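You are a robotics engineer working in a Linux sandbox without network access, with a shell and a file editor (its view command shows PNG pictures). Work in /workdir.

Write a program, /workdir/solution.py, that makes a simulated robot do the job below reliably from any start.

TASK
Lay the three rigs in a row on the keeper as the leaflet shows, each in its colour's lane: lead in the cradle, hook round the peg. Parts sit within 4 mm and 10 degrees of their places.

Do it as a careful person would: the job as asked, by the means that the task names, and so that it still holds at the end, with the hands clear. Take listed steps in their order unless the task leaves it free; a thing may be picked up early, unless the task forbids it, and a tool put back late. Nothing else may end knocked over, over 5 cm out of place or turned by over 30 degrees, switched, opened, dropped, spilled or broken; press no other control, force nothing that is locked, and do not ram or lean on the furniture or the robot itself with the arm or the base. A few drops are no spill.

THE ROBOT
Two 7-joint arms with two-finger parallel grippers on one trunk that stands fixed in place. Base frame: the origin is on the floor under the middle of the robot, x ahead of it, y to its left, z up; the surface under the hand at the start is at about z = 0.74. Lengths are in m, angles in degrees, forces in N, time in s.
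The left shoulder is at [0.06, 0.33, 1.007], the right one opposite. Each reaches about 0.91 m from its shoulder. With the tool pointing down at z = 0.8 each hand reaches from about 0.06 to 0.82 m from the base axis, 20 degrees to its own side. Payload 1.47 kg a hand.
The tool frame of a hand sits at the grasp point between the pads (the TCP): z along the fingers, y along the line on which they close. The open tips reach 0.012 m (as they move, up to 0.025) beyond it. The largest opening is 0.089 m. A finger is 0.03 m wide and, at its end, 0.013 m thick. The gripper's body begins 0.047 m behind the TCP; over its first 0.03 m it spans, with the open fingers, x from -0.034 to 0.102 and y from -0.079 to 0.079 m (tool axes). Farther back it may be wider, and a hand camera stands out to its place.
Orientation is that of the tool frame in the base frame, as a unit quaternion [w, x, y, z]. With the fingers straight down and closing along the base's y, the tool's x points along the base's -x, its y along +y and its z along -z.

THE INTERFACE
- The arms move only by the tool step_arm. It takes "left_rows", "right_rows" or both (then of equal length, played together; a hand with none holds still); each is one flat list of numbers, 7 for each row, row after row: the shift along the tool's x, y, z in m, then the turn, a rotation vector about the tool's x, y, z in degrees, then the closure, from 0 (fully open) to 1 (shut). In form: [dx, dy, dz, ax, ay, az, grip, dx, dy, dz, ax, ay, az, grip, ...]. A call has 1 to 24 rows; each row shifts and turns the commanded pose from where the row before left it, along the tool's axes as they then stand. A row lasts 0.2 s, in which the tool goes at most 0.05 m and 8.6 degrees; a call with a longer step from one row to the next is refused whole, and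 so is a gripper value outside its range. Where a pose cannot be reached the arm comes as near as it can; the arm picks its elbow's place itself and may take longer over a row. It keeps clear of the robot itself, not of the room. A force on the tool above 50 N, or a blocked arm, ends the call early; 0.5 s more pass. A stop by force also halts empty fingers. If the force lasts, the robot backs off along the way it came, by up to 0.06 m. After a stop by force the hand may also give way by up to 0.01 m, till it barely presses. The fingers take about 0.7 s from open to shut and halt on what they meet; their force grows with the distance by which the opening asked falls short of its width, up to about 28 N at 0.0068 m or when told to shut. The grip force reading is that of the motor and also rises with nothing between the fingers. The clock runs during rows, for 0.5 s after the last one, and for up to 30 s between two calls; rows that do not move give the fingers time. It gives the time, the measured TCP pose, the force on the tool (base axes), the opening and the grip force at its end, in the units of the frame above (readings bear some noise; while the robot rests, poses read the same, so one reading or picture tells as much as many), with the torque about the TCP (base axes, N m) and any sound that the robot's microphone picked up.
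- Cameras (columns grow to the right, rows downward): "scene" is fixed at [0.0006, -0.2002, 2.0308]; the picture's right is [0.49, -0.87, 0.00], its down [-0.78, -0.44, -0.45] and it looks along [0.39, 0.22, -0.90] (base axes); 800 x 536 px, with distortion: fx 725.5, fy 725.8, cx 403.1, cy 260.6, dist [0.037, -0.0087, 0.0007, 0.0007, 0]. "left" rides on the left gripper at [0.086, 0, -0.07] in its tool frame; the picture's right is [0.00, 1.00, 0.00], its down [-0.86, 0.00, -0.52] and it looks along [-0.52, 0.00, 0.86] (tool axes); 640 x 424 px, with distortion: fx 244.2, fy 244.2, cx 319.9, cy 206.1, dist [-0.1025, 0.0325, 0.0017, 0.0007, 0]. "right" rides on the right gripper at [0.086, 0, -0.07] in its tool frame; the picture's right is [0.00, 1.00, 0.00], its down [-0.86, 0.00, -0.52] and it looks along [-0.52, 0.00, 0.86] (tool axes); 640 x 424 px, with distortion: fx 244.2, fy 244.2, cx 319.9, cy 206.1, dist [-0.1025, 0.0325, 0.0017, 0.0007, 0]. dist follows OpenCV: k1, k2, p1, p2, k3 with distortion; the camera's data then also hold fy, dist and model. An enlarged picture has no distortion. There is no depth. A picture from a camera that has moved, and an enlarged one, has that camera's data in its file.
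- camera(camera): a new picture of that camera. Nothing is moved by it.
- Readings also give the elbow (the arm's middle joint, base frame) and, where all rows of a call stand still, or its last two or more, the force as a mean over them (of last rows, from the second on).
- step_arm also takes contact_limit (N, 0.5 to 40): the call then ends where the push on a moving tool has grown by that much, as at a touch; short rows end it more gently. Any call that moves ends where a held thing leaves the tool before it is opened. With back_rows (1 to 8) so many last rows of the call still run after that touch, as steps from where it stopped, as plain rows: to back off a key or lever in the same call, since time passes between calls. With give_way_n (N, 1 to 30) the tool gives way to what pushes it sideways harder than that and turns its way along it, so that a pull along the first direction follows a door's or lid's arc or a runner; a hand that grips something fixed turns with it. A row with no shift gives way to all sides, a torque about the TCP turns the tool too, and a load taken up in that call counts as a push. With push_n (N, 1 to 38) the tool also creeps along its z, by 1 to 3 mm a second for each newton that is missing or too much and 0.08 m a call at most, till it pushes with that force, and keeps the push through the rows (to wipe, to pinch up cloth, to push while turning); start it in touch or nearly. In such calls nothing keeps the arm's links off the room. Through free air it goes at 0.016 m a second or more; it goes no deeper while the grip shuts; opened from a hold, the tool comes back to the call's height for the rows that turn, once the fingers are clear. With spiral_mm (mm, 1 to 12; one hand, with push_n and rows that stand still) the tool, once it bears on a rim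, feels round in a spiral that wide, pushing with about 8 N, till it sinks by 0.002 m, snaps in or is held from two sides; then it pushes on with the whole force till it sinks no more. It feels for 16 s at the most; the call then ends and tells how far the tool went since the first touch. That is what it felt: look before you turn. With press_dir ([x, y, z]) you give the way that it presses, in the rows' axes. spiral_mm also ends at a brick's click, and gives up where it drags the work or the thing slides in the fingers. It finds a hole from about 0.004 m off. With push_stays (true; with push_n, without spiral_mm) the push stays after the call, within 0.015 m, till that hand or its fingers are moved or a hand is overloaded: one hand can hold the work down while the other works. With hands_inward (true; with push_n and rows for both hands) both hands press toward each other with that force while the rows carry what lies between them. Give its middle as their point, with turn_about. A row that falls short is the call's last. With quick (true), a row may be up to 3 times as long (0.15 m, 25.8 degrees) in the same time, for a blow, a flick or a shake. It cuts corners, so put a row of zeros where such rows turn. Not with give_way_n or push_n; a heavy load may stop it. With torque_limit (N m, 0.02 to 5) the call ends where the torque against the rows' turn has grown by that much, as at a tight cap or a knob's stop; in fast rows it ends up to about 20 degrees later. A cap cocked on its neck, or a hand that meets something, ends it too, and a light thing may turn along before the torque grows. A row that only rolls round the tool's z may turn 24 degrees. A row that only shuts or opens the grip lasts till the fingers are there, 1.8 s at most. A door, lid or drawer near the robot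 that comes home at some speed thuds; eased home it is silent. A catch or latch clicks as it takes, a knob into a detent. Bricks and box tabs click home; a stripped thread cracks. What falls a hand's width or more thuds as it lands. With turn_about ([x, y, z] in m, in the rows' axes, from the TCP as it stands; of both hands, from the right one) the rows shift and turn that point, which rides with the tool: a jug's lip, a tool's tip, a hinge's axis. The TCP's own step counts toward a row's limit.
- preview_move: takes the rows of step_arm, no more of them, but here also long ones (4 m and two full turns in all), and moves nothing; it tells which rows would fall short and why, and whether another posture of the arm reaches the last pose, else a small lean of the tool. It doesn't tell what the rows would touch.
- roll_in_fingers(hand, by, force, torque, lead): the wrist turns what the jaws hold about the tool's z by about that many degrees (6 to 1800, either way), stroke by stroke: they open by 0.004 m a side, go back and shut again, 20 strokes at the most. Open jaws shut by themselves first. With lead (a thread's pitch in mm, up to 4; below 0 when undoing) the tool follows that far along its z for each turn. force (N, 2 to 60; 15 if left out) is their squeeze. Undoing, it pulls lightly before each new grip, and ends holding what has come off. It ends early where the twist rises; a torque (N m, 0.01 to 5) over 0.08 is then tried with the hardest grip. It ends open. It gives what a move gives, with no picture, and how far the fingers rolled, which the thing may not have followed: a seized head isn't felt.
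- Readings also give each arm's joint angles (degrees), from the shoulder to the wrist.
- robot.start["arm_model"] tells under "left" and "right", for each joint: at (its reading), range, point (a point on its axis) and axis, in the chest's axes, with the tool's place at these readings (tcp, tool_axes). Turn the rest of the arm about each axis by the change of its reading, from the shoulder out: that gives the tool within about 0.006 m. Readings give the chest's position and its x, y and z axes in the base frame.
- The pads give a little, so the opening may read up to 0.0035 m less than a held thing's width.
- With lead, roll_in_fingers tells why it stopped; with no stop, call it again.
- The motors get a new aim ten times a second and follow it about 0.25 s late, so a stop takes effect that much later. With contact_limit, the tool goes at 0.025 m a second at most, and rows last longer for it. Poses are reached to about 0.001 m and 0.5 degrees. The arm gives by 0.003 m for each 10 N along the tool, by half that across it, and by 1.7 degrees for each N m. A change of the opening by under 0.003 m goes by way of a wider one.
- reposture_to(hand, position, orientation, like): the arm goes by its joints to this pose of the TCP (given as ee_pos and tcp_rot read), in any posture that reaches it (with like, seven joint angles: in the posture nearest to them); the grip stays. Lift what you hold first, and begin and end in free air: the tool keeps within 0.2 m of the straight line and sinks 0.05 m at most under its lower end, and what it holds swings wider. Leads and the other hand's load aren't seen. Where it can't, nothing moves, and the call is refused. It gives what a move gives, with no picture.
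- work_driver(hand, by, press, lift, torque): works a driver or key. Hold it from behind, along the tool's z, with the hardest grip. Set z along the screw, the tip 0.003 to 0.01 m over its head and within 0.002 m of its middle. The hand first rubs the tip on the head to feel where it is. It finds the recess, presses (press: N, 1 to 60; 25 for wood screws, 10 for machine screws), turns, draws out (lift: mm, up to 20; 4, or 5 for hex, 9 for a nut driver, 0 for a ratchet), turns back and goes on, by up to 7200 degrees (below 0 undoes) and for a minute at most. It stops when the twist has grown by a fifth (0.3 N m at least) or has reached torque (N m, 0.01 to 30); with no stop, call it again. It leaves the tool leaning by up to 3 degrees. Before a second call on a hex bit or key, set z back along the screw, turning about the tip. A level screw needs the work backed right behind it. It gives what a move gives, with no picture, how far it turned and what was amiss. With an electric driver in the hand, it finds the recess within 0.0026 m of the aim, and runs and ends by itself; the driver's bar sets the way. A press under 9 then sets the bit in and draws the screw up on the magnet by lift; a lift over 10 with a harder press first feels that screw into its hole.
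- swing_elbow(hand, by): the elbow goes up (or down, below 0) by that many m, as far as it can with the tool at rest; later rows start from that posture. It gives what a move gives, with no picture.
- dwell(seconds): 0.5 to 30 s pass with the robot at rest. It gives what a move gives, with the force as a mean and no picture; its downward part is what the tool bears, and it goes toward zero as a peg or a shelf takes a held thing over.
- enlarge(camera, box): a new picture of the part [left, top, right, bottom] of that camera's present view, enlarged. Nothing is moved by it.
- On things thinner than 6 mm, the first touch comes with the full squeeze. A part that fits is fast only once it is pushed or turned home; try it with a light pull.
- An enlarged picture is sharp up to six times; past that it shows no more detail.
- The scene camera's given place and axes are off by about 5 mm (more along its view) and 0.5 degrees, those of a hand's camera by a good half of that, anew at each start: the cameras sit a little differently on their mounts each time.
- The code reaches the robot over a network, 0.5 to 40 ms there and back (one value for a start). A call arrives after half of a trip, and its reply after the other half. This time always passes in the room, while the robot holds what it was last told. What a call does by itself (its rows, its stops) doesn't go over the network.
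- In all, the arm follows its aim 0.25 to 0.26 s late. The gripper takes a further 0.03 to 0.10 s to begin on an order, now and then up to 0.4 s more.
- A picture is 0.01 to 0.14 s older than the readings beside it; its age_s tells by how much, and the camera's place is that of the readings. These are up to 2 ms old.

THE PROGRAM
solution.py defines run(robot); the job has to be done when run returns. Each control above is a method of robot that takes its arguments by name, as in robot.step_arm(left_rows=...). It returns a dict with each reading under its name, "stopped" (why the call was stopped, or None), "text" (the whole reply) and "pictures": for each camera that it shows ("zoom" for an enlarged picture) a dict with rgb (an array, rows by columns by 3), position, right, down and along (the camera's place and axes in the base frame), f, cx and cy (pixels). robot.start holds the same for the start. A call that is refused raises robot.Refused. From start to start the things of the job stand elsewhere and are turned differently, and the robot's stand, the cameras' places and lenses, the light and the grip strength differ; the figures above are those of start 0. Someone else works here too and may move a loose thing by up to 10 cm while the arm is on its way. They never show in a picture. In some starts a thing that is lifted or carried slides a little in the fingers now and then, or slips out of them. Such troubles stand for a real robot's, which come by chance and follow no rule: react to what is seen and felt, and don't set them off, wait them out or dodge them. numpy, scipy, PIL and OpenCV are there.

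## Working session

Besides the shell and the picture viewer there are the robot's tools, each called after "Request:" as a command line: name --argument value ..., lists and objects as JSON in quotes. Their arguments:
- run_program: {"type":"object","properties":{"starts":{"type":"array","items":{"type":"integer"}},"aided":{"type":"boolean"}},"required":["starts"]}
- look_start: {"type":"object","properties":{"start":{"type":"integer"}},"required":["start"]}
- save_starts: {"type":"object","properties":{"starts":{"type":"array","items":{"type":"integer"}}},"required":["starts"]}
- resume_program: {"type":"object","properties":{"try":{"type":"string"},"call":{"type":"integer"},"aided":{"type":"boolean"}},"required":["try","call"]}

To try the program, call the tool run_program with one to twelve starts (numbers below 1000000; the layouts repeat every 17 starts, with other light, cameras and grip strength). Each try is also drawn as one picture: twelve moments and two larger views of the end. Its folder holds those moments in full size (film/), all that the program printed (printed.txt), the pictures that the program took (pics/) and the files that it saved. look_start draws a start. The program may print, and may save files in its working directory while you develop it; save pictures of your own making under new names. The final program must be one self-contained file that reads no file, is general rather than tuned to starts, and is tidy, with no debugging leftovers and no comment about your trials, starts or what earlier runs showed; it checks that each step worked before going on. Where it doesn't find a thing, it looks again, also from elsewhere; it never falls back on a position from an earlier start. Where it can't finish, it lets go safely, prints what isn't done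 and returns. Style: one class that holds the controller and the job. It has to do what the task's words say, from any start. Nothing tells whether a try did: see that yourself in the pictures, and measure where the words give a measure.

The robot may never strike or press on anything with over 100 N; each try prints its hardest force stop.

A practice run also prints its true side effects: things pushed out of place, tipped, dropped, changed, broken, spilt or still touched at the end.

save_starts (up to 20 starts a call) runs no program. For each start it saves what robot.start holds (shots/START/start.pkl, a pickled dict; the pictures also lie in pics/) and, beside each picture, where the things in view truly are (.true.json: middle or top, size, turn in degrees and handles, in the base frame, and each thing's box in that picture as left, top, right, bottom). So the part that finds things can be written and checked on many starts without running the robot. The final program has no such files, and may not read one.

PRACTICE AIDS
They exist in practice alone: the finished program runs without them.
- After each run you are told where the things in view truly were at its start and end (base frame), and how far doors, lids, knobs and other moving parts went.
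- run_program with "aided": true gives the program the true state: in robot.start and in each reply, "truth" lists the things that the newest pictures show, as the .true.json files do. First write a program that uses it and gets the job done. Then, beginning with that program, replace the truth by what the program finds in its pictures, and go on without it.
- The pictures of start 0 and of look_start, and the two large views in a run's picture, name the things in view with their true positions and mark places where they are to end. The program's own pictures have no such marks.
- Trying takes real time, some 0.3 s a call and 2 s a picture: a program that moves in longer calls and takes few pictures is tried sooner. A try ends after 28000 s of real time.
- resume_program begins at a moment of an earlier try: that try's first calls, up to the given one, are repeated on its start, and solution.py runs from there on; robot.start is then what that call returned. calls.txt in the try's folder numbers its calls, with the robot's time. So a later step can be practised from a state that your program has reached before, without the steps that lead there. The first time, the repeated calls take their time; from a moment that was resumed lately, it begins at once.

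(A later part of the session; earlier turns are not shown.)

```bash
cd /workdir; ls; ls dev runs; cat dev/p1_vision.py
```

```text
__pycache__
data
dev
pics
runs
shots
solution.py
start0
dev:
base.py
cal_old.py
cam.py
mk.sh
mont.py
p1_vision.py
p2_job.py
p3_debug.py
p4_red.py
show.py
t1.py
t2.py
t3.py
t4.py
v.py

runs:
002_start1
003_start1
004_start4
005_start0
005_start1
005_start2
005_start3
005_start4
005_start5
005_start6
005_start7
005_start8
006_start10
006_start11
006_start12
006_start13
006_start14
006_start15
006_start16
006_start9
007_start2
008_start5
009_start5
010_start5
"""Lay three fishing rigs on their keeper: each lead in its cradle, each hook round its peg.

A pose is [x, y, z, yaw, pitch, roll] in metres and degrees. A hook's frame sits in the middle of
its bead with x toward the bend, a lead's in its middle with x toward the eye. A hand's frame sits
between the finger tips with x toward its camera and z up the fingers. The keeper's frame sits on
the middle of the yellow stripe with x toward the blue lane and y toward the pegs.
"""
from itertools import combinations, product
from types import SimpleNamespace

import cv2
import numpy as np
from scipy.ndimage import map_coordinates
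from scipy.optimize import least_squares
from scipy.spatial.transform import Rotation

LANES = {"red": -0.055, "yellow": 0.0, "blue": 0.055}
STRIPE = np.array([0.0077, 0.0798])     # half width and half length
PEG = np.array([0.0115, 0.1360])        # from the middle of its stripe
KEEPER_TOP = 0.752
PART_LEVEL = 0.754                      # about where the middle of a lying part is


def lathe(profile, sides):
    """Corner points of a body round the x axis, from (x, radius) pairs."""
    turn = np.arange(sides) * 2 * np.pi / sides
    return np.array([[x, r * np.cos(a), r * np.sin(a)] for x, r in profile for a in turn])


def hook_wire(bend=0.032, radius=0.012, point=0.019):
    """Points along the middle of the hook's wire, and its direction at each."""
    arc = np.radians(np.arange(0, 181, 15))
    line = np.array([[x, 0, 0] for x in np.arange(0.017, bend - 0.001, 0.003)]
                    + [[bend + radius * np.sin(a), radius * (np.cos(a) - 1), 0] for a in arc]
                    + [[x, -2 * radius, 0] for x in np.arange(bend - 0.003, point, -0.003)])
    return line, unit(np.gradient(line, axis=0))


def unit(vectors):
    return vectors / np.maximum(np.linalg.norm(vectors, axis=-1, keepdims=True), 1e-12)


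BODY = {"hook": lathe([(-0.0116, 0.004), (-0.008, 0.0069), (0.008, 0.0069), (0.0116, 0.004)], 24),
        "lead": lathe([(-0.0198, 0.006), (-0.014, 0.0091), (0.014, 0.0091), (0.0198, 0.006)], 6)}
AREA = {"hook": 290e-6, "lead": 620e-6}  # of the coloured body's outline
WIRE, WIRE_RUN = hook_wire()
QUARTER_TURN = np.array([[0, 1], [-1, 0]])
COMPASS = np.array([[np.cos(a), np.sin(a)] for a in np.arange(32) * np.pi / 16])


# ---------------------------------------------------------------- geometry

def wrap(angle):
    return (angle + 180.0) % 360.0 - 180.0


def axes(pose):
    return Rotation.from_euler("ZYX", np.asarray(pose)[..., 3:], degrees=True).as_matrix()


def place(pose, points):
    """Points of a pose's frame, in the base frame."""
    return np.asarray(points) @ axes(pose).T + pose[:3]


def local(pose, points):
    """Points of the base frame, in a pose's frame."""
    return (np.asarray(points) - pose[:3]) @ axes(pose)


def pose_of(position, rotation):
    return np.r_[position, Rotation.from_matrix(rotation).as_euler("ZYX", degrees=True)]


def compose(pose, inner):
    return pose_of(place(pose, inner[:3]), axes(pose) @ axes(inner))


def relative(pose, other):
    return pose_of(local(pose, other[:3]), axes(pose).T @ axes(other))


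# ---------------------------------------------------------------- pictures

def make_view(picture, mount):
    """An enlarged (distortion-free) picture with its camera and its colour masks."""
    given = Rotation.from_matrix(np.array([picture["right"], picture["down"], picture["along"]]).T)
    view = SimpleNamespace(rgb=picture["rgb"], f=picture["f"], ridges=None,
                           centre=np.array([picture["cx"], picture["cy"]]),
                           given=(np.array(picture["position"]), given.as_matrix()))
    red, green, blue = cv2.split(np.log(cv2.GaussianBlur(view.rgb, (0, 0), 0.8) + np.float32(8)))
    warm, cool = red - green, green - blue
    view.masks = {"red": (warm > 0.55) & (cool < 0.5),
                  "yellow": (cool > 0.62) & (warm < 0.45) & (warm > -0.2),
                  "blue": (cool < -0.33) & (warm < -0.15),
                  "braid": (warm < -0.35) & (cool > 0.0)}
    view.ignored = {colour: np.zeros(warm.shape, np.uint8) for colour in LANES}
    return remount(view, mount)


def remount(view, mount):
    """Correct a view's camera by the mount's error: a shift and a small turn in camera axes."""
    position, rotation = view.given
    view.position = position + rotation @ mount[:3]
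    view.rotation = rotation @ Rotation.from_rotvec(mount[3:]).as_matrix()
    return view


def depth(view, points):
    return np.maximum((np.asarray(points) - view.position) @ view.rotation[:, 2], 1e-3)


def project(view, points):
    sideways = (np.asarray(points) - view.position) @ view.rotation[:, :2]
    return sideways / depth(view, points)[..., None] * view.f + view.centre


def rays(view, pixels):
    flat = (np.asarray(pixels, float) - view.centre) / view.f
    return unit(flat @ view.rotation[:, :2].T + view.rotation[:, 2])


def on_level(view, pixels, z):
    ray = rays(view, pixels)
    return view.position + ray * (z - view.position[2]) / np.minimum(ray[..., 2:], -1e-3)


def sample(image, pixels, outside=0):
    return map_coordinates(image, [pixels[..., 1], pixels[..., 0]], order=1, cval=outside)


def disc(radius):
    size = 2 * max(1, int(round(radius))) + 1
    return cv2.getStructuringElement(cv2.MORPH_ELLIPSE, (size, size))


def silhouette(view, points):
    mask = np.zeros(view.rgb.shape[:2], np.uint8)
    corners = np.clip(project(view, points), -5000, 5000).round().astype(np.int32)
    return cv2.fillConvexPoly(mask, cv2.convexHull(corners), 1)


def contours(mask):
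    found, _ = cv2.findContours(mask.astype(np.uint8), cv2.RETR_EXTERNAL, cv2.CHAIN_APPROX_NONE)
    return [c[:, 0] for c in found if len(c) >= 12]


def off_border(view, pixels, margin=2):
    size = np.array(view.rgb.shape[1::-1])
    return ((pixels >= margin) & (pixels < size - margin)).all(-1)


# ---------------------------------------------------------------- the keeper

def spot_keeper(view):
    """The keeper's rough pose from its three stripes, or None."""
    stripes = {colour: [] for colour in LANES}
    for colour in LANES:
        for contour in contours(view.masks[colour]):
            flat = on_level(view, contour, KEEPER_TOP)[:, :2].astype(np.float32)
            middle, size, _ = cv2.minAreaRect(flat)
            if abs(max(size) - 2 * STRIPE[1]) < 0.02 and abs(min(size) - 2 * STRIPE[0]) < 0.008:
                stripes[colour].append(np.array(middle))
    for red in stripes["red"]:
        for blue in stripes["blue"]:
            across = blue - red
            between = any(np.linalg.norm(y - (red + blue) / 2) < 0.012 for y in stripes["yellow"])
            if between and abs(np.linalg.norm(across) - 2 * LANES["blue"]) < 0.012:
                yaw = np.degrees(np.arctan2(across[1], across[0]))
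                return np.r_[(red + blue) / 2, KEEPER_TOP, yaw, 0, 0]
    return None


def fit_keeper(views, keeper, keeper_known):
    """Fit the camera's mount error and the keeper's pose to the stripes' edges.

    Returns both, and the median misfit in metres.
    """
    def outside(view, pixels, pose, lane):
        flat = local(pose, on_level(view, pixels, pose[2]))[:, :2] - [lane, 0]
        return (np.abs(flat) - STRIPE).max(1)

    def misfits(x, edges):
        pose = keeper + np.r_[x[6:9], np.degrees(x[9]), 0, 0]
        return np.concatenate([outside(remount(view, x[:6]), pixels, pose, lane)
                               - x[10] * depth(view, pose[:3]) / view.f
                               for view, pixels, lane in edges])

    spread = np.r_[[0.003] * 3, [0.006] * 3, [0.02, 0.02, 0.0005, 0.05], 1.0]
    spread[6:10] *= 1e-3 if keeper_known else 1.0
    x, edges = np.zeros(11), []
    for view in views:
        for colour, lane in LANES.items():
            pixels = np.vstack(contours(view.masks[colour]) + [np.zeros((0, 2))])[::4]
            pixels = pixels[off_border(view, pixels)]
            edges.append((view, pixels[np.abs(misfits(x, [(view, pixels, lane)])) < 0.015], lane))
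    if sum(len(pixels) for _, pixels, _ in edges) < 150:
        return np.zeros(6), keeper, np.inf
    for scatter in (0.008, 0.003, 0.001, 0.0005, 0.0003, 0.0003):
        weights = 1 / (1 + (misfits(x, edges) / scatter) ** 2) / 0.0006
        x = least_squares(lambda x: np.r_[misfits(x, edges) * weights, x / spread], x, x_scale=spread).x
    return x[:6], keeper + np.r_[x[6:9], np.degrees(x[9]), 0, 0], np.median(np.abs(misfits(x, edges)))


def ignore_keeper(view, keeper):
    """Mark the keeper's stripes and pegs, so that they are not taken for parts."""
    margin = 0.001 + 0.006 * depth(view, keeper[:3])
    corners = np.array([[x, y, 0] for x in (-1, 1) for y in (-1, 1)]) * np.r_[STRIPE + margin, 0]
    peg = np.array([np.r_[PEG + (0.010 + margin) * way, z] for way in COMPASS for z in (0.005, 0.015)])
    for colour, lane in LANES.items():
        for points in (corners, peg):
            points = place(keeper, points + [lane, 0, 0])
            if depth(view, points).min() > 0.02:
                view.ignored[colour] |= silhouette(view, points)


# ---------------------------------------------------------------- the parts

def body_mask(view, colour, scale):
    """A colour's pixels off the keeper's markings, with the gaps under braid and wire closed."""
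    mask = (view.masks[colour] & (view.ignored[colour] == 0)).astype(np.uint8)
    mask = cv2.morphologyEx(mask, cv2.MORPH_OPEN, disc(0.0006 * scale))
    return cv2.morphologyEx(mask, cv2.MORPH_CLOSE, disc(0.0018 * scale))


def blobs(view, colour, near):
    """Compact patches of a colour, each with its ray, place and true area if it lies flat."""
    found = []
    for contour in contours(body_mask(view, colour, view.f / depth(view, near))):
        middle, size, angle = cv2.minAreaRect(contour)
        if max(size) < 4 * min(size) and off_border(view, contour).all():
            ray, spot = rays(view, middle), on_level(view, middle, PART_LEVEL)
            area = cv2.contourArea(contour) + len(contour) / 2
            area *= (depth(view, spot) / view.f) ** 2 * (ray @ view.rotation[:, 2])
            found.append(SimpleNamespace(origin=view.position, ray=ray, spot=spot, area=area))
    return found


def triangulate(sightings):
    """The point nearest to the blobs' rays, and how far the worst ray passes from it."""
    across = [np.eye(3) - np.outer(s.ray, s.ray) for s in sightings]
    point = np.linalg.lstsq(sum(across), sum(a @ s.origin for a, s in zip(across, sightings)),
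                            rcond=None)[0]
    return point, max(np.linalg.norm(a @ (point - s.origin)) for a, s in zip(across, sightings))


def extents(view, colour, region, scale):
    """How far a colour reaches within a region in each compass direction, in pixels.

    Also tells for each direction whether that end is in plain view.
    """
    pixels = np.vstack(contours(body_mask(view, colour, scale) & region) + [np.zeros((0, 2), int)])
    if len(pixels) == 0:
        return None
    ends = pixels[(pixels @ COMPASS.T).argmax(0)]
    unknown = cv2.dilate(view.ignored[colour] | (1 - region), disc(3))
    plain = off_border(view, ends) & (unknown[ends[:, 1], ends[:, 0]] == 0)
    return (ends * COMPASS).sum(1) + 0.5, plain


def extent_misfit(view, seen, points, scale):
    """Seen less modelled extents in metres; a hidden end only counts where it sticks out."""
    reach, plain = seen
    misfit = (reach - (project(view, points) @ COMPASS.T).max(-2)) / scale
    return np.where(plain, misfit, np.maximum(misfit, 0))


RIDGE_SCALE = 2500.0    # pixels per metre in the ridge maps
RIDGE_TURNS = 12


def ridge_maps(view, middle):
    """For each direction, how much each spot round a hook looks like the middle of a bare wire."""
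    zoom = RIDGE_SCALE * depth(view, middle) / view.f
    size = int(0.14 * RIDGE_SCALE)
    shift = size / 2 - project(view, middle) * zoom
    smooth = cv2.GaussianBlur(np.log(view.rgb + np.float32(20)), (0, 0), max(0.7, 0.6 / zoom))
    coloured = np.any(list(view.masks.values()), axis=0).astype(np.float32)
    image, coloured = (cv2.warpAffine(source, np.c_[zoom * np.eye(2), shift], (size, size),
                                      borderMode=cv2.BORDER_REPLICATE) for source in (smooth, coloured))
    gx, gy = (cv2.Sobel(image, cv2.CV_32F, dx, 1 - dx, scale=1 / 8) for dx in (1, 0))
    xx, xy, yy = (gx * gx).sum(2), (gx * gy).sum(2), (gy * gy).sum(2)
    grid = np.mgrid[-5:6, -5:6].astype(np.float32)
    maps = []
    for angle in np.arange(RIDGE_TURNS) * np.pi / RIDGE_TURNS:
        c, s = np.float32(np.cos(angle)), np.float32(np.sin(angle))
        crosswise = np.maximum(xx * s * s - 2 * xy * c * s + yy * c * c, 0)
        edge = np.maximum(np.sqrt(crosswise) - np.sqrt(np.maximum(xx + yy - crosswise, 0)), 0)
        edge /= edge + 0.05
        along, across = grid[1] * c + grid[0] * s, grid[0] * c - grid[1] * s
        kernel = np.exp(-0.5 * ((along / 4) ** 2 + (across / 0.9) ** 2)).round(3)
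        edge = cv2.filter2D(edge, -1, kernel / kernel.sum())
        bands = [cv2.warpAffine(edge, np.float32([[1, 0, -s * offset], [0, 1, c * offset]]), edge.shape[::-1])
                 for offset in (2.3, -2.3, 7, -7)]
        maps.append(np.minimum(bands[0], bands[1]) - (bands[2] + bands[3]) / 4)
    return SimpleNamespace(maps=np.array(maps) * (1 - coloured), zoom=zoom, shift=shift, middle=middle)


def ridge_strength(view, middle, pixels, runs):
    """The ridge maps at these pixels, for wire running in these picture directions."""
    if view.ridges is None or np.linalg.norm(view.ridges.middle - middle) > 0.012:
        view.ridges = ridge_maps(view, middle)
    turn = np.round(np.arctan2(runs[..., 1], runs[..., 0]) / np.pi * RIDGE_TURNS) % RIDGE_TURNS
    at = pixels * view.ridges.zoom + view.ridges.shift
    turn = np.broadcast_to(turn, at.shape[:-1])
    return map_coordinates(view.ridges.maps, [turn, at[..., 1], at[..., 0]], order=1)


def trace_wire(view, pose, scale, span):
    """Where the wire is seen beside its modelled points: pixels, normals and weights."""
    pixels = project(view, place(pose, WIRE))
    runs = unit(project(view, place(pose, WIRE + 0.001 * WIRE_RUN)) - pixels)
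    normals = runs @ QUARTER_TURN
    offsets = np.linspace(-span, span, 41) * scale
    across = pixels[:, None] + offsets[:, None] * normals[:, None]
    profile = ridge_strength(view, pose[:3], across, runs[:, None])
    peak = profile.max(1)
    top = np.maximum(profile - 0.7 * peak[:, None], 0) + 1e-9
    pixels = pixels + (top @ offsets / top.sum(1))[:, None] * normals
    return pixels, normals, np.clip(peak / 0.2, 0, 1)


def search_turn(views, colour, kind, middle):
    """The best of many orientations for a part with this middle."""
    poses = np.array([[*middle, yaw, pitch, 0] for yaw in range(0, 360, 4)
                      for pitch in range(-32, 33, 8)], float)
    cost = 0.1 * (poses[:, 4] / 30) ** 2
    for view in views:
        scale = view.f / depth(view, middle)
        around = np.linalg.norm(BODY[kind], axis=1).max() + 0.004
        ball = middle + around * COMPASS @ view.rotation[:, :2].T
        seen = extents(view, colour, silhouette(view, ball), scale)
        if seen is not None:
            misfit = extent_misfit(view, seen, BODY[kind] @ axes(poses).transpose(0, 2, 1) + middle, scale)
            shift = misfit @ COMPASS * 2 / len(COMPASS)
            cost += np.abs(misfit - shift @ COMPASS.T).mean(1) / 0.002
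    if kind == "lead":
        return poses[cost.argmin()]
    likely, rolls = np.argsort(cost)[:300], np.arange(-165, 181, 15)
    poses, cost = np.repeat(poses[likely], len(rolls), 0), np.repeat(cost[likely], len(rolls))
    poses[:, 5] = np.tile(rolls, len(likely))
    turned = axes(poses).transpose(0, 2, 1)
    for view in views:
        scale = view.f / depth(view, middle)
        pixels = project(view, WIRE @ turned + middle)
        runs = project(view, (WIRE + 0.001 * WIRE_RUN) @ turned + middle) - pixels
        # Wire that is foreshortened, or that hides the other leg, is worth less.
        apart = np.abs(((pixels[:, -1] - pixels[:, 0]) @ QUARTER_TURN * unit(runs[:, 0])).sum(1)) / scale
        worth = np.linalg.norm(runs, axis=2) / (0.001 * scale) * np.clip(0.4 + apart / 0.015, 0, 1)[:, None]
        cost -= (worth * (np.minimum(ridge_strength(view, middle, pixels, runs), 0.2) - 0.03)).mean(1) / 0.05
    return poses[cost.argmin()]


def fit_part(views, colour, kind, pose, spread):
    """Refine a part's pose, which is known to about spread, on its outline and its wire.

    Returns the pose with the outline's misfit in metres and the share of wire that was seen.
    """
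    prior = pose
    scales = [view.f / depth(view, pose[:3]) for view in views]

    def misfits(pose):
        body, wire = place(pose, BODY[kind]), place(pose, WIRE)
        return (np.concatenate([extent_misfit(view, seen, body, scale)
                                for view, seen, scale in zip(views, outlines, scales)]),
                np.array([((project(view, wire) - pixels) * normals).sum(1) * weights / scale
                          for view, (pixels, normals, weights), scale in zip(views, traces, scales)]))

    def residuals(pose):
        outline, wire = misfits(pose)
        return np.r_[outline / 0.0005, wire.ravel() / 0.0004, (pose - prior) / spread]

    for span in (0.005, 0.003, 0.002):
        outlines = [extents(view, colour, cv2.dilate(silhouette(view, place(pose, BODY[kind])),
                                                     disc(span * scale)), scale)
                    for view, scale in zip(views, scales)]
        if any(seen is None for seen in outlines):
            return SimpleNamespace(pose=pose, misfit=np.inf, wire=0.0)
        traces = [trace_wire(view, pose, scale, span) for view, scale in zip(views, scales)
                  if kind == "hook"]
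        pose = least_squares(residuals, pose, loss="soft_l1", x_scale=[0.001] * 3 + [2] * 3).x
    outline, wire = misfits(pose)
    plain = np.concatenate([seen[1] for seen in outlines])
    shares = [np.mean(weights * (np.abs(off) < 0.001)) for (_, _, weights), off in zip(traces, wire)]
    return SimpleNamespace(pose=pose, wire=min(shares, default=1.0),
                           misfit=np.abs(outline[plain]).mean() if plain.mean() > 0.25 else np.inf)


def eye_likeness(view, pose):
    """How much the front of this lead pose shows a metal eye with the braid at it."""
    scale = view.f / depth(view, pose[:3])
    grey = cv2.GaussianBlur(np.log(view.rgb.mean(2, dtype=np.float32) + 20), (0, 0), 0.0002 * scale)
    edges = np.hypot(*np.gradient(grey)) * 0.001 * scale
    coloured = np.any([view.masks[colour] for colour in LANES], axis=0).astype(np.uint8)
    edges *= cv2.dilate(coloured, disc(0.0007 * scale)) == 0
    patch = np.concatenate([COMPASS * r for r in np.linspace(0.15, 1, 8)])
    eye = project(view, place(pose, [0.0232, 0, 0]))
    metal = sample(np.minimum(edges, 0.6), eye + patch * 0.0025 * scale).mean()
    braid = sample(view.masks["braid"].astype(np.float32), eye + patch * 0.007 * scale).mean()
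    return metal + min(braid, 0.05)


def find_part(views, colour, kind, near):
    """A part's pose from close views with no knowledge of how it is turned, or None."""
    sightings = []
    for view in views:
        def oddness(blob):
            return abs(np.log(blob.area / AREA[kind])) + np.linalg.norm((blob.spot - near)[:2]) / 0.06
        blob = min(blobs(view, colour, near), key=oddness, default=None)
        if blob is None or oddness(blob) > 1.6:
            return None
        sightings.append(blob)
    middle = triangulate(sightings)[0] if len(views) > 1 else \
        on_level(views[0], project(views[0], sightings[0].spot), near[2])
    pose = search_turn(views, colour, kind, middle)
    fit = fit_part(views, colour, kind, pose, np.array([0.01, 0.01, 0.003, 30, 15, 30]))
    if kind == "lead":
        other_way = compose(fit.pose, np.array([0, 0, 0, 180.0, 0, 0]))
        fit.eye = sum(eye_likeness(view, fit.pose) - eye_likeness(view, other_way) for view in views)
        if fit.eye < 0:
            fit.pose, fit.eye = other_way, -fit.eye
    return fit


def match_parts(views, colour):
    """Rough poses of a rig's parts, from patches that lie at table height in two overviews."""
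    seen = [blobs(view, colour, on_level(view, np.array(view.rgb.shape[1::-1]) / 2, PART_LEVEL))
            for view in views]
    patches = []
    for i, j in combinations(range(len(views)), 2):
        for pair in product(seen[i], seen[j]):
            point, miss = triangulate(pair)
            small, large = sorted(blob.area for blob in pair)
            if (miss < 0.004 and -0.02 < point[2] - PART_LEVEL < 0.028 and pair[0].ray @ pair[1].ray < 0.99
                    and small > AREA["hook"] / 2 and large < 2 * min(small, AREA["lead"])
                    and all(np.linalg.norm(point - patch.point) > 0.012 for patch in patches)):
                patches.append(SimpleNamespace(point=point, area=large, views=[views[i], views[j]]))
    found, best = {}, 0.3
    for patch in patches:
        fit = find_part(patch.views, colour, "hook", patch.point) if patch.area < 1.6 * AREA["hook"] else None
        if fit is not None and fit.wire > best:
            found["hook"], best = fit.pose, fit.wire
    others = [p for p in patches if "hook" not in found or np.linalg.norm(p.point - found["hook"][:3]) > 0.012]
    if others:
        patch = min(others, key=lambda patch: abs(np.log(patch.area / AREA["lead"])))
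        fit = find_part(patch.views, colour, "lead", patch.point)
        found["lead"] = np.r_[patch.point, 0, 0, 0] if fit is None else fit.pose
    return found


def clutter_map(views, keeper):
    """A function that tells how many edges lie round a line between two points of the keeper's frame."""
    step, half = 0.002, 0.7
    xs = np.arange(-half, half, step)
    grid = place(keeper, np.stack([*np.meshgrid(xs, xs, indexing="ij"), np.zeros((len(xs),) * 2)], -1))
    maps = []
    for view in views:
        image = cv2.GaussianBlur(np.log(view.rgb + np.float32(20)), (0, 0), 0.8)
        edges = np.linalg.norm(np.gradient(image, axis=(0, 1)), axis=(0, 3)) > 0.06
        edges = edges + 3.0 * np.any([view.masks[colour] for colour in LANES], axis=0)
        maps.append(sample(edges, project(view, grid), outside=1))
    spread = cv2.GaussianBlur(np.min(maps, axis=0), (0, 0), 0.022 / step)

    def clutter(ends):
        at = ((np.linspace(*ends, 5) + half) / step).astype(int)
        return spread[at[:, 0], at[:, 1]] @ [4, 1, 1, 1, 2]

    return clutter
```

```bash
cd /workdir; cat dev/p2_job.py
```

```text
# ---------------------------------------------------------------- the robot and the job

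FLIP = np.diag([1.0, -1.0, -1.0])       # between a hand's frame and its tool frame
TIP = 0.025                             # finger tips beyond the TCP
CAMERA = np.array([0.086, 0, TIP + 0.07])  # in the hand's frame
FULL_OPENING = 0.089
ROW_TIME, MAX_ROWS = 0.2, 24
UP = np.array([0, 0, 1.0, 0, 0, 0])
SIDE = {"left": -1, "right": 1}
REST = {"left": np.array([0.30, 0.52, 1.055, 0, 0, 0]), "right": np.array([0.42, -0.25, 1.05, 60, 0, 0])}
LONGEST_STRETCH = 0.638                 # from shoulder to wrist

RADIUS = {"hook": 0.007, "lead": 0.008}                 # height of a lying part's axis
WIDTH = {"hook": (0.010, 0.017), "lead": (0.013, 0.022)}  # openings that mean it is held
EYE = {"hook": np.array([-0.020, 0, 0]), "lead": np.array([0.025, 0, 0])}
HANG = {"hook": 0.252, "lead": 0.273}   # how far the rest of the rig hangs below the held part
TETHER = 0.200                          # greatest distance between the eyes that leaves the braid slack
SEAT = {"hook": np.array([0, 0.104, 0.007, 90, 0, 0]), "lead": np.array([0, -0.1205, 0.008, 90, 0, 0])}
POST_TOP = {"hook": 0.010, "lead": 0.012}
BEND = np.array([0.032, -0.012, 0])     # middle of the hook's bend
RESTING_ROLL = 14.0                     # a lying hook leans on its point


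class RigJob:
    """Controls the arms and does the job."""

    def __init__(self, robot):
        self.robot = robot
        self.state = robot.start
        self.model = robot.start["arm_model"]
        self.chest = np.array(robot.start["chest position"])
        self.closure = {hand: 0.0 for hand in SIDE}
        self.mount = {}
        self.keeper = None
        self.views = []
        self.at = {colour: {} for colour in LANES}
        self.seated = {colour: set() for colour in LANES}
        self.misses = {colour: 0 for colour in LANES}

    # ------------------------------------------------------------ arm geometry

    def pose(self, hand):
        w, x, y, z = self.state[hand + "_tcp_rot"]
        rotation = Rotation.from_quat([x, y, z, w]).as_matrix() @ FLIP
        tips = np.array(self.state[hand + "_ee_pos"]) - TIP * rotation[:, 2]
        return pose_of(tips, rotation)

    def shoulder(self, hand):
        return self.chest + self.model[hand]["point"][0]

    def wrist(self, hand, pose):
        """The wrist's place as seen from the shoulder."""
        return place(pose, [0, 0, TIP + 0.247]) - self.shoulder(hand)

    def heading(self, hand, pose):
        x, y, _ = self.wrist(hand, pose)
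        return np.degrees(np.arctan2(y, x))

    def stretch(self, hand, pose):
        x, y, z = self.wrist(hand, pose)
        return np.hypot(np.hypot(x, y) - 0.076, z)

    def unwound(self, hand, pose, limit=166):
        """The pose with its yaw counted, and kept, within the range of the last joint."""
        heading = self.heading(hand, pose)
        return np.r_[pose[:3], heading + np.clip(wrap(pose[3] - heading), -limit, limit), pose[4:]]

    def leaned(self, hand, pose):
        """The pose with the hand leaning outward as far as the reach needs, and that lean."""
        heading = np.radians(self.heading(hand, pose))
        for lean in range(0, 41):
            turn = Rotation.from_rotvec(lean * np.array([np.sin(heading), -np.cos(heading), 0]), degrees=True)
            result = pose_of(pose[:3], turn.as_matrix() @ axes(pose))
            if self.stretch(hand, result) <= LONGEST_STRETCH:
                break
        return result, lean

    def posture(self, hand, position, rotation, guess):
        """Joint angles for a tool pose with the elbow upright over the arm's plane."""
        model = self.model[hand]
        points = np.array(model["point"]) + self.chest
        joint_axes = unit(np.array(model["axis"]))

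        def error(free):
            turns = Rotation.from_rotvec(joint_axes * (np.insert(free, 2, 0) - model["at"])[:, None], degrees=True)
            tcp, tool = self.chest + model["tcp"], np.array(model["tool_axes"]).T
            for point, turn in zip(points[::-1], turns.as_matrix()[::-1]):
                tcp, tool = point + turn @ (tcp - point), turn @ tool
            return np.r_[10 * (tcp - position), (tool - rotation).ravel()]

        return np.insert(least_squares(error, guess, x_scale=50, max_nfev=40).x, 2, 0)

    # ------------------------------------------------------------ motion

    def travel(self, hand, target):
        """Go through free air by the joints, which also brings the elbow upright."""
        target = self.unwound(hand, self.leaned(hand, target)[0])
        position, rotation = place(target, [0, 0, TIP]), axes(target) @ FLIP
        heading = self.heading(hand, target)
        guess = [SIDE[hand] * heading, 10, 110, 0, 60, SIDE[hand] * (heading - target[3])]
        x, y, z, w = Rotation.from_matrix(rotation).as_quat().tolist()
        try:
            self.state = self.robot.reposture_to(hand=hand, position=position.tolist(), orientation=[w, x, y, z],
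                                                 like=self.posture(hand, position, rotation, guess).tolist())
        except self.robot.Refused:
            return self.glide(hand, target)
        return not self.state["stopped"]

    def glide(self, hand, target, speed=0.2, ease=2, pivot=(0, 0, 0), **options):
        """Move the hand's pivot point in a straight line; speed builds up twice over ease rows.

        Returns False if the move was stopped.
        """
        start, end = self.unwound(hand, self.pose(hand), 180), self.unwound(hand, target)
        start, end = (np.r_[place(pose, pivot), pose[3:]] for pose in (start, end))
        change = end - start
        steps = max(1, np.linalg.norm(change[:3]) / (speed * ROW_TIME), np.linalg.norm(change[3:]) / 7.5)
        legs = int(np.ceil(steps / (MAX_ROWS - 2 * ease + 1)))
        profile = np.ones(int(np.ceil(steps / legs)))
        profile = np.convolve(np.convolve(profile, np.ones(ease)), np.ones(ease))
        for leg in range(legs):
            path = start + change * (leg + np.cumsum(profile)[:, None] / profile.sum()) / legs
            path[:, :3] -= axes(path) @ pivot
            if not self.follow(hand, path, **options):
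                return False
        return True

    def follow(self, hand, path, **options):
        rows, last = [], self.pose(hand)
        for pose in path:
            tool = axes(last) @ FLIP
            shift = (place(pose, [0, 0, TIP]) - place(last, [0, 0, TIP])) @ tool
            turn = Rotation.from_matrix(tool.T @ axes(pose) @ FLIP).as_rotvec(degrees=True)
            rows += [*shift.tolist(), *turn.tolist(), self.closure[hand]]
            last = pose
        self.state = self.robot.step_arm(**{hand + "_rows": rows}, **options)
        return not self.state["stopped"]

    def wait(self, hand, rows=2):
        self.state = self.robot.step_arm(**{hand + "_rows": [0, 0, 0, 0, 0, 0, self.closure[hand]] * rows})

    def set_opening(self, hand, opening):
        self.closure[hand] = float(np.clip(1 - opening / FULL_OPENING, 0, 1))
        self.wait(hand, 1)

    def rise(self, hand, height, **options):
        target = self.pose(hand) + height * UP
        return self.glide(hand, self.leaned(hand, target)[0], **options)

    def approach(self, hand, target):
        """Go to a pose above the work without passing low over anything on the way."""
        target = self.leaned(hand, target)[0]
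        start, end = self.unwound(hand, self.pose(hand), 180), self.unwound(hand, target)
        if np.linalg.norm(end[:2] - start[:2]) < 0.12 and abs(end[3] - start[3]) < 35:
            if start[2] < end[2] - 0.02:
                self.rise(hand, end[2] - start[2])
            return self.glide(hand, target)
        clear = PART_LEVEL + 0.13
        if start[2] < clear - 0.01:
            self.rise(hand, clear - start[2])
        if not self.travel(hand, np.r_[target[:2], max(target[2], clear), target[3:]]):
            return False
        return target[2] >= clear or self.glide(hand, target)

    def lower(self, hand, target, speed=0.012):
        """Go gently to a pose, or until a touch; returns how far above it the hand stays."""
        self.glide(hand, target, speed=speed, ease=1, contact_limit=2.5)
        return self.pose(hand)[2] - target[2]

    def holds(self, hand, kind):
        narrowest, widest = WIDTH[kind]
        return self.closure[hand] == 1 and narrowest < self.state[hand + "_width"] < widest

    def use(self, hand):
        """Make room for this hand, and see that its camera is calibrated."""
        other = "left" if hand == "right" else "right"
        if np.linalg.norm(self.pose(other)[:3] - REST[other][:3]) > 0.02:
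            self.approach(other, REST[other])
        if hand not in self.mount:
            self.calibrate(hand)

    # ------------------------------------------------------------ looking

    def look(self, hand, point, half):
        """An enlarged view that reaches about half metres round a point."""
        self.wait(hand)
        lens = self.robot.start["pictures"][hand]
        rows, columns = lens["rgb"].shape[:2]
        x, y, z = local(self.pose(hand), point) - CAMERA
        ahead = max(-0.515 * x - 0.857 * z, 0.02)
        flat = np.array([-y, 0.515 * z - 0.857 * x]) / ahead
        flat *= 1 + lens["dist"][0] * min(flat @ flat, 1.5)
        size = np.clip(lens["f"] * half / ahead, rows / 12, rows / 2) * np.array([columns / rows, 1])
        middle = np.clip(flat * lens["f"] + [lens["cx"], lens["cy"]], size, [columns, rows] - size)
        box = np.r_[middle - size, middle + size].round().astype(int).tolist()
        picture = self.robot.enlarge(camera=hand, box=box)["pictures"]["zoom"]
        view = make_view(picture, self.mount.get(hand, np.zeros(6)))
        if self.keeper is not None:
            ignore_keeper(view, self.keeper)
        return view

    def look_down(self, hand, point, half, offset, yaw=90, pitch=-15):
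        """A view of a point from a camera at this offset from it."""
        pose = np.array([0, 0, 0, yaw, pitch, 0], float)
        pose[:3] = point + offset - place(pose, CAMERA)
        self.closure[hand] = 0.0
        self.approach(hand, pose)
        return self.look(hand, point, half)

    def find_keeper(self):
        for x, y in ((0.45, -0.28), (0.45, -0.10), (0.35, -0.28), (0.55, -0.20), (0.45, 0.10)):
            view = self.look_down("right", np.array([x, y, KEEPER_TOP]), 0.24, (0, 0.11, 0.44))
            self.keeper = spot_keeper(view)
            if self.keeper is not None:
                return
        raise RuntimeError("the keeper was not found")

    def calibrate(self, hand):
        """Find the error of a hand camera's mount, and the keeper's exact pose, from the stripes."""
        stations = {"right": (((0, 0.03, 0.34), 90, -26), ((0, 0.11, 0.21), 90, -3), ((0.05, 0, 0.30), 0, -21),
                              ((0, -0.11, 0.21), -90, -3), ((0, -0.02, 0.27), -90, -26)),
                    "left": (((-0.08, 0.22, 0.30), 110, 3), ((-0.04, 0.24, 0.36), 70, 0))}[hand]
        views = []
        for _ in range(2):
            views += [self.look_down(hand, self.keeper[:3], 0.10, *station) for station in stations]
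            mount, keeper, misfit = fit_keeper(views, self.keeper, bool(self.mount))
            if misfit < 0.0008:
                self.mount[hand], self.keeper = mount, keeper
                return
        raise RuntimeError("the keeper's stripes could not be measured")

    def survey(self, colour):
        """Find both parts of a rig, as patches on which two views agree; notes the others too."""
        self.use("right")
        self.views = []
        spots = [(-0.06, 0.41), (0.06, 0.41), (0.06, 0.10), (-0.06, 0.10),
                 (-0.10, 0.55), (0.02, 0.55), (0.10, 0.28), (-0.04, 0.28)]
        for x, y in spots:
            self.views.append(self.look_down("right", place(self.keeper, [x, y, 0]), 0.25, (0, 0.02, 0.46)))
            for each in LANES:
                seen = match_parts(self.views, each)
                self.at[each] = seen if each == colour else {**self.at[each], **seen}
            if len(self.at[colour]) == 2:
                return True
        return False

    def grip_yaw(self, hand, kind, pose, facing):
        """The hand's yaw for a part: camera at its front, or if free, toward the robot's side."""
        if facing:
            return pose[3]

        def drawback(yaw):
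            return np.cos(np.radians(yaw)) + 2 * (abs(wrap(yaw - self.heading(hand, pose))) > 172)

        return min(pose[3], pose[3] + 180, key=drawback)

    def examine(self, hand, colour, kind, facing=False):
        """Measure a lying part from two close views and stay above it; None if it is not there."""
        pose = self.at[colour][kind]
        for _ in range(3):
            yaw, views = self.grip_yaw(hand, kind, pose, facing), []
            for aside in (0.045 if np.sin(np.radians(yaw)) > 0 else -0.045, 0):
                hover = compose(np.r_[pose[:3], yaw, 0, 0], np.array([-0.025, aside, 0.06, 0, 0, 0]))
                self.approach(hand, hover)
                views.append(self.look(hand, place(pose, BEND / 3 * (kind == "hook")), 0.055))
            fit = find_part(views, colour, kind, pose[:3])
            if fit is None:
                break
            if fit.misfit < 0.0008 and fit.wire > 0.55 and abs(fit.pose[4]) < 35:
                self.at[colour][kind] = fit.pose
                return fit.pose
            pose = fit.pose
        self.at[colour].pop(kind)
        return None

    def in_hand(self, hand, colour, kind, held):
        """Where the held part now sits in the hand's frame, or None if it has moved a lot."""
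        view = self.look(hand, place(compose(self.pose(hand), held), BEND / 2 * (kind == "hook")), 0.036)
        spread = np.array([0.003, 0.003, 0.001, 5, 5, 8])
        fit = fit_part([view], colour, kind, compose(self.pose(hand), held), spread)
        return relative(self.pose(hand), fit.pose) if fit.misfit < 0.0008 and fit.wire > 0.45 else None

    # ------------------------------------------------------------ handling

    def feel(self, hand):
        """Press a little on what the finger tips stand on; returns its place in the hand's frame."""
        pose = self.pose(hand)
        self.follow(hand, [pose - 0.0025 * UP])
        self.wait(hand, 3)
        force, torque = (np.array(self.state[hand + key]) @ axes(pose) for key in ("_contact_force", "_ft_torque"))
        self.follow(hand, [pose + 0.001 * UP])
        return np.array([-torque[1] - TIP * force[0], torque[0] - TIP * force[1]]) / max(force[2], 3.0)

    def pick(self, hand, colour, kind, pose, facing, bite, roll=0.0):
        """Pinch a part with the tips bite below its axis; returns its pose in the hand, or None.

        Where a finger lands on something, the grip moves along the part, away from that, and the
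        part is swept aside between the fingers.
        """
        yaw = self.grip_yaw(hand, kind, pose, facing)
        along = np.sign(np.cos(np.radians(yaw - pose[3])))
        pose, shift = pose.copy(), 0.0
        for _ in range(3):
            grip = np.r_[place(pose, [along * shift, 0, 0]), yaw, along * np.clip(pose[4], -12, 12) / 2, roll]
            grip = compose(self.leaned(hand, grip)[0], -bite * UP)
            self.closure[hand] = 1 - (2 * RADIUS[kind] + 0.016) / FULL_OPENING
            if not self.glide(hand, compose(grip, 0.02 * UP), speed=0.12):
                break
            reached = bite - self.lower(hand, grip)
            if reached > bite / 2:
                if self.state["stopped"]:
                    self.follow(hand, [self.pose(hand) + 0.0005 * UP])
                self.set_opening(hand, 0)
                self.wait(hand)
                if not self.holds(hand, kind):
                    break
                held = relative(self.pose(hand), pose)
                return np.r_[held[0], 0, held[2], 0 if along > 0 else 180, held[4:]]
            ahead, aside = self.feel(hand)
            if abs(ahead) > 0.006:
                shift = -0.007 * np.sign(ahead)
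            if abs(aside) > 0.008 and reached > -0.005:
                self.set_opening(hand, 2 * RADIUS[kind] + 0.002)
                before = self.pose(hand)
                sweep = [-0.004 * np.sign(ahead), -0.024 * np.sign(aside), 0]
                self.glide(hand, before + np.r_[place(np.r_[0, 0, 0, yaw, 0, 0], sweep), 0, 0, 0],
                           speed=0.025, ease=1, contact_limit=4)
                pose[:2] += (self.pose(hand) - before)[:2]
        self.release(hand, kind)
        return None

    def release(self, hand, kind):
        self.set_opening(hand, 2 * RADIUS[kind] + 0.008)
        self.wait(hand, 1)
        self.glide(hand, compose(self.pose(hand), 0.045 * UP), speed=0.08)
        self.closure[hand] = 0.0

    def put_down(self, hand, kind, held, spot):
        """Lay the held part at a level pose, a hook turned as nearly right side up as can be."""
        turn = np.clip(wrap(RESTING_ROLL - held[5]), -38, 38) if kind == "hook" else 0
        along = np.cos(np.radians(held[3]))
        target = np.r_[spot[:3], spot[3] - held[3], along * np.clip(-held[4], -15, 15), along * turn]
        target = compose(self.leaned(hand, target)[0], np.r_[-held[:3], 0, 0, 0])
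        fingers = place(target, [[x, y, 0] for x in (-0.015, 0.015) for y in (-0.026, 0.026)])
        part = place(compose(target, held), np.vstack([BODY[kind]] + [WIRE] * (kind == "hook")))
        lowest = min(fingers[:, 2].min(), part[:, 2].min())
        target[2] += spot[2] - RADIUS[kind] - lowest
        self.glide(hand, target + 0.018 * UP, speed=0.1)
        if self.holds(hand, kind):
            self.lower(hand, target - 0.012 * UP)
            self.rise(hand, 0.001)
        laid = self.holds(hand, kind)
        pose = compose(self.pose(hand), held)
        self.release(hand, kind)
        return pose if laid else None

    def carry(self, hand, colour, kind, held, landing, bow, spot):
        """Lift a rig by the held part, land the hanging one, then lay the held one at spot.

        The braid is paid out by way of the point bow. Moves with the rig hanging are eased over
        one period of its swing, so that it does not swing.
        """
        other = "lead" if kind == "hook" else "hook"
        eye = place(held, EYE[kind])
        start_yaw, end_yaw = self.pose(hand)[3], spot[3] - held[3]
        below = self.at[colour][other][:3].copy()
        out = below[:2] - self.shoulder(hand)[:2]
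        below[:2] -= unit(out) * max(np.linalg.norm(out) - 0.66, 0)
        high = KEEPER_TOP + HANG[kind] + 0.05
        touch = landing + [0, 0, HANG[kind]]
        way = unit((spot[:3] - landing) * [1, 1, 0])
        route = [(place(self.pose(hand), eye) + [0, 0, 0.04], start_yaw, 0.05, 2),
                 (below + [0, 0, 0.185], start_yaw, 0.12, 2),
                 (np.r_[below[:2], high], start_yaw, 0.05, 5),
                 (np.r_[landing[0], below[1], high], start_yaw, 0.2, 5),
                 (np.r_[landing[:2], high], end_yaw, 0.2, 5),
                 (touch, end_yaw, 0.06, 2),
                 (touch + 0.068 * way - [0, 0, 0.016], end_yaw, 0.05, 2),
                 (bow, end_yaw, 0.1, 2),
                 (spot[:3] + [0, 0, 0.04], end_yaw, 0.1, 2)]
        self.at[colour], self.seated[colour] = {}, set()
        for point, yaw, speed, ease in route:
            target = self.leaned(hand, np.r_[point, yaw, 0, 0])[0]
            self.glide(hand, compose(target, np.r_[-eye, 0, 0, 0]), speed, ease, eye)
            if not self.holds(hand, kind):
                self.release(hand, kind)
                return False
        pose = self.put_down(hand, kind, held, spot)
        if pose is not None:
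            self.at[colour] = {kind: pose, other: np.r_[landing + 0.03 * way + [0, 0, RADIUS[other]],
                                                        np.degrees(np.arctan2(way[1], way[0])), 0, 0]}
        return pose is not None

    # ------------------------------------------------------------ the job

    def seat_of(self, colour, kind):
        return compose(self.keeper, SEAT[kind] + [LANES[colour], 0, 0, 0, 0, 0])

    def stage_of(self, colour):
        """Where a rig waits beside its stripe: the lead's landing, the braid's bow, the hook."""
        x = LANES[colour] + 0.024
        return (place(self.keeper, [x, -0.064, 0]), place(self.keeper, [x + 0.075, 0.02, 0.10]),
                compose(self.keeper, np.array([x, 0.035, RADIUS["hook"], 118, 0, 0])))

    def hand_for(self, pose):
        """The right hand if it reaches, else the one that has to lean less."""
        leans = {hand: self.leaned(hand, np.r_[pose[:3], 0, 0, 0])[1] for hand in ("right", "left")}
        return "right" if leans["right"] <= 4 else min(leans, key=leans.get)

    def free_layout(self, hand, colour):
        """The clearest place that both hands reach for laying a rig out straight."""
        clutter = clutter_map(self.views[:2], self.keeper)
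        best, least = None, np.inf
        for x in np.arange(-0.08, 0.081, 0.02):
            for y in np.arange(0.23, 0.55, 0.02):
                for way in COMPASS[::4]:
                    ends = np.array([[x, y], [x, y] - 0.19 * way])
                    spot, landing = place(self.keeper, np.c_[ends, [-0.003, -0.003]])
                    far = max(np.linalg.norm((point - self.shoulder(each))[:2]) for point in (spot, landing)
                              for each in {hand, "right"})
                    if abs(ends[1, 0]) > 0.10 or ends[1, 1] < 0.21:
                        continue
                    cost = clutter(ends) + 20 * max(far - 0.64, 0)
                    if cost < least:
                        best, least = (landing, spot), cost
        landing, spot = best
        return landing, (landing + spot) / 2 + [0, 0, 0.15], spot + [0, 0, RADIUS["hook"]]

    def fetch(self, colour):
        """Bring a rig to its lane, or with the left hand to within the right one's reach."""
        hand = self.hand_for(self.at[colour]["hook"])
        self.use(hand)
        pose = self.examine(hand, colour, "hook")
        if pose is None:
            return False
        held = self.pick(hand, colour, "hook", pose, False, 0.004)
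        if held is None:
            return False
        if hand == "right":
            landing, bow, spot = self.stage_of(colour)
        else:
            landing, bow, spot = self.free_layout(hand, colour)
            spot = np.r_[spot, self.heading(hand, np.r_[spot, 0, 0, 0]) + 90 + held[3], 0, 0]
        return self.carry(hand, colour, "hook", held, landing, bow, spot)

    def seat(self, colour, kind):
        """Take a part that lies near its lane and set it into its place."""
        self.use("right")
        pose = self.examine("right", colour, kind, facing=True)
        if pose is None:
            return False
        seat = self.seat_of(colour, kind)
        bite, roll = (0.002, 7) if kind == "hook" else (0.003, 0)
        held = self.pick("right", colour, kind, pose, True, bite, roll)
        if held is None:
            return False
        del self.at[colour][kind]

        def hand_pose():
            """With the tips on the posts; a hook's bend dips over the peg."""
            hand = np.r_[seat[:4], 0, 0]
            point, goal = np.zeros(3), seat[:3]
            if kind == "hook":
                hand[4:] = np.clip(6 - held[4], -5, 12), np.clip(2 - held[5], -8, 8)
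                point, goal = BEND, place(seat, BEND)
            hand[:2] += (goal - place(compose(hand, held), point))[:2]
            hand[2] = self.keeper[2] + POST_TOP[kind]
            return hand

        self.rise("right", 0.03, speed=0.06)
        self.glide("right", hand_pose() + 0.025 * UP, speed=0.1)
        self.glide("right", hand_pose() + 0.014 * UP, speed=0.05)
        if self.holds("right", kind):
            held = self.in_hand("right", colour, kind, held)
        if held is None or not self.holds("right", kind):
            self.release("right", kind)
            return False
        self.glide("right", hand_pose() + 0.014 * UP, speed=0.05)
        self.lower("right", hand_pose() - 0.001 * UP, speed=0.008)
        self.release("right", kind)
        self.at[colour][kind] = seat
        return self.check(colour, kind)

    def check(self, colour, kind):
        """Measure whether a part sits in its place."""
        seat = self.seat_of(colour, kind)
        self.seated[colour].discard(kind)
        views = []
        for aside in (-0.03, 0.03):
            self.approach("right", compose(seat, np.array([-0.03 * (kind == "hook"), aside, 0.06, 0, 0, 0])))
            views.append(self.look("right", place(seat, BEND / 2 * (kind == "hook")), 0.045))
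        fit = find_part(views, colour, kind, seat[:3])
        if fit is None:
            self.at[colour].pop(kind, None)
            return False
        self.at[colour][kind] = fit.pose
        off = relative(seat, fit.pose)
        if np.linalg.norm(off[:3]) < 0.0035 and np.linalg.norm(off[3:6 if kind == "hook" else 5]) < 8:
            self.seated[colour].add(kind)
        return kind in self.seated[colour]

    def lay(self, colour):
        """Take the next step that a rig needs, until its lead and then its hook are seated."""
        cradle = place(self.seat_of(colour, "lead"), EYE["lead"])
        failures = 0
        for _ in range(10):
            if len(self.seated[colour]) == 2:
                break
            if len(self.at[colour]) < 2 and not self.survey(colour):
                break
            near = np.linalg.norm(place(self.at[colour]["hook"], EYE["hook"]) - cradle) < TETHER
            if near and failures < 2:
                worked = self.seat(colour, "hook" if "lead" in self.seated[colour] else "lead")
            else:
                worked = self.fetch(colour)
            failures = 0 if worked else failures + 1

    def run(self):
        self.approach("left", REST["left"])
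        self.find_keeper()
        self.calibrate("right")
        for colour in LANES:
            self.lay(colour)
        for hand in SIDE:
            self.approach(hand, REST[hand])
        for colour in LANES:
            for kind in ("lead", "hook"):
                if kind not in self.seated[colour]:
                    print(f"Not done: the {colour} {kind} is not in its place.")


def run(robot):
    RigJob(robot).run()
```

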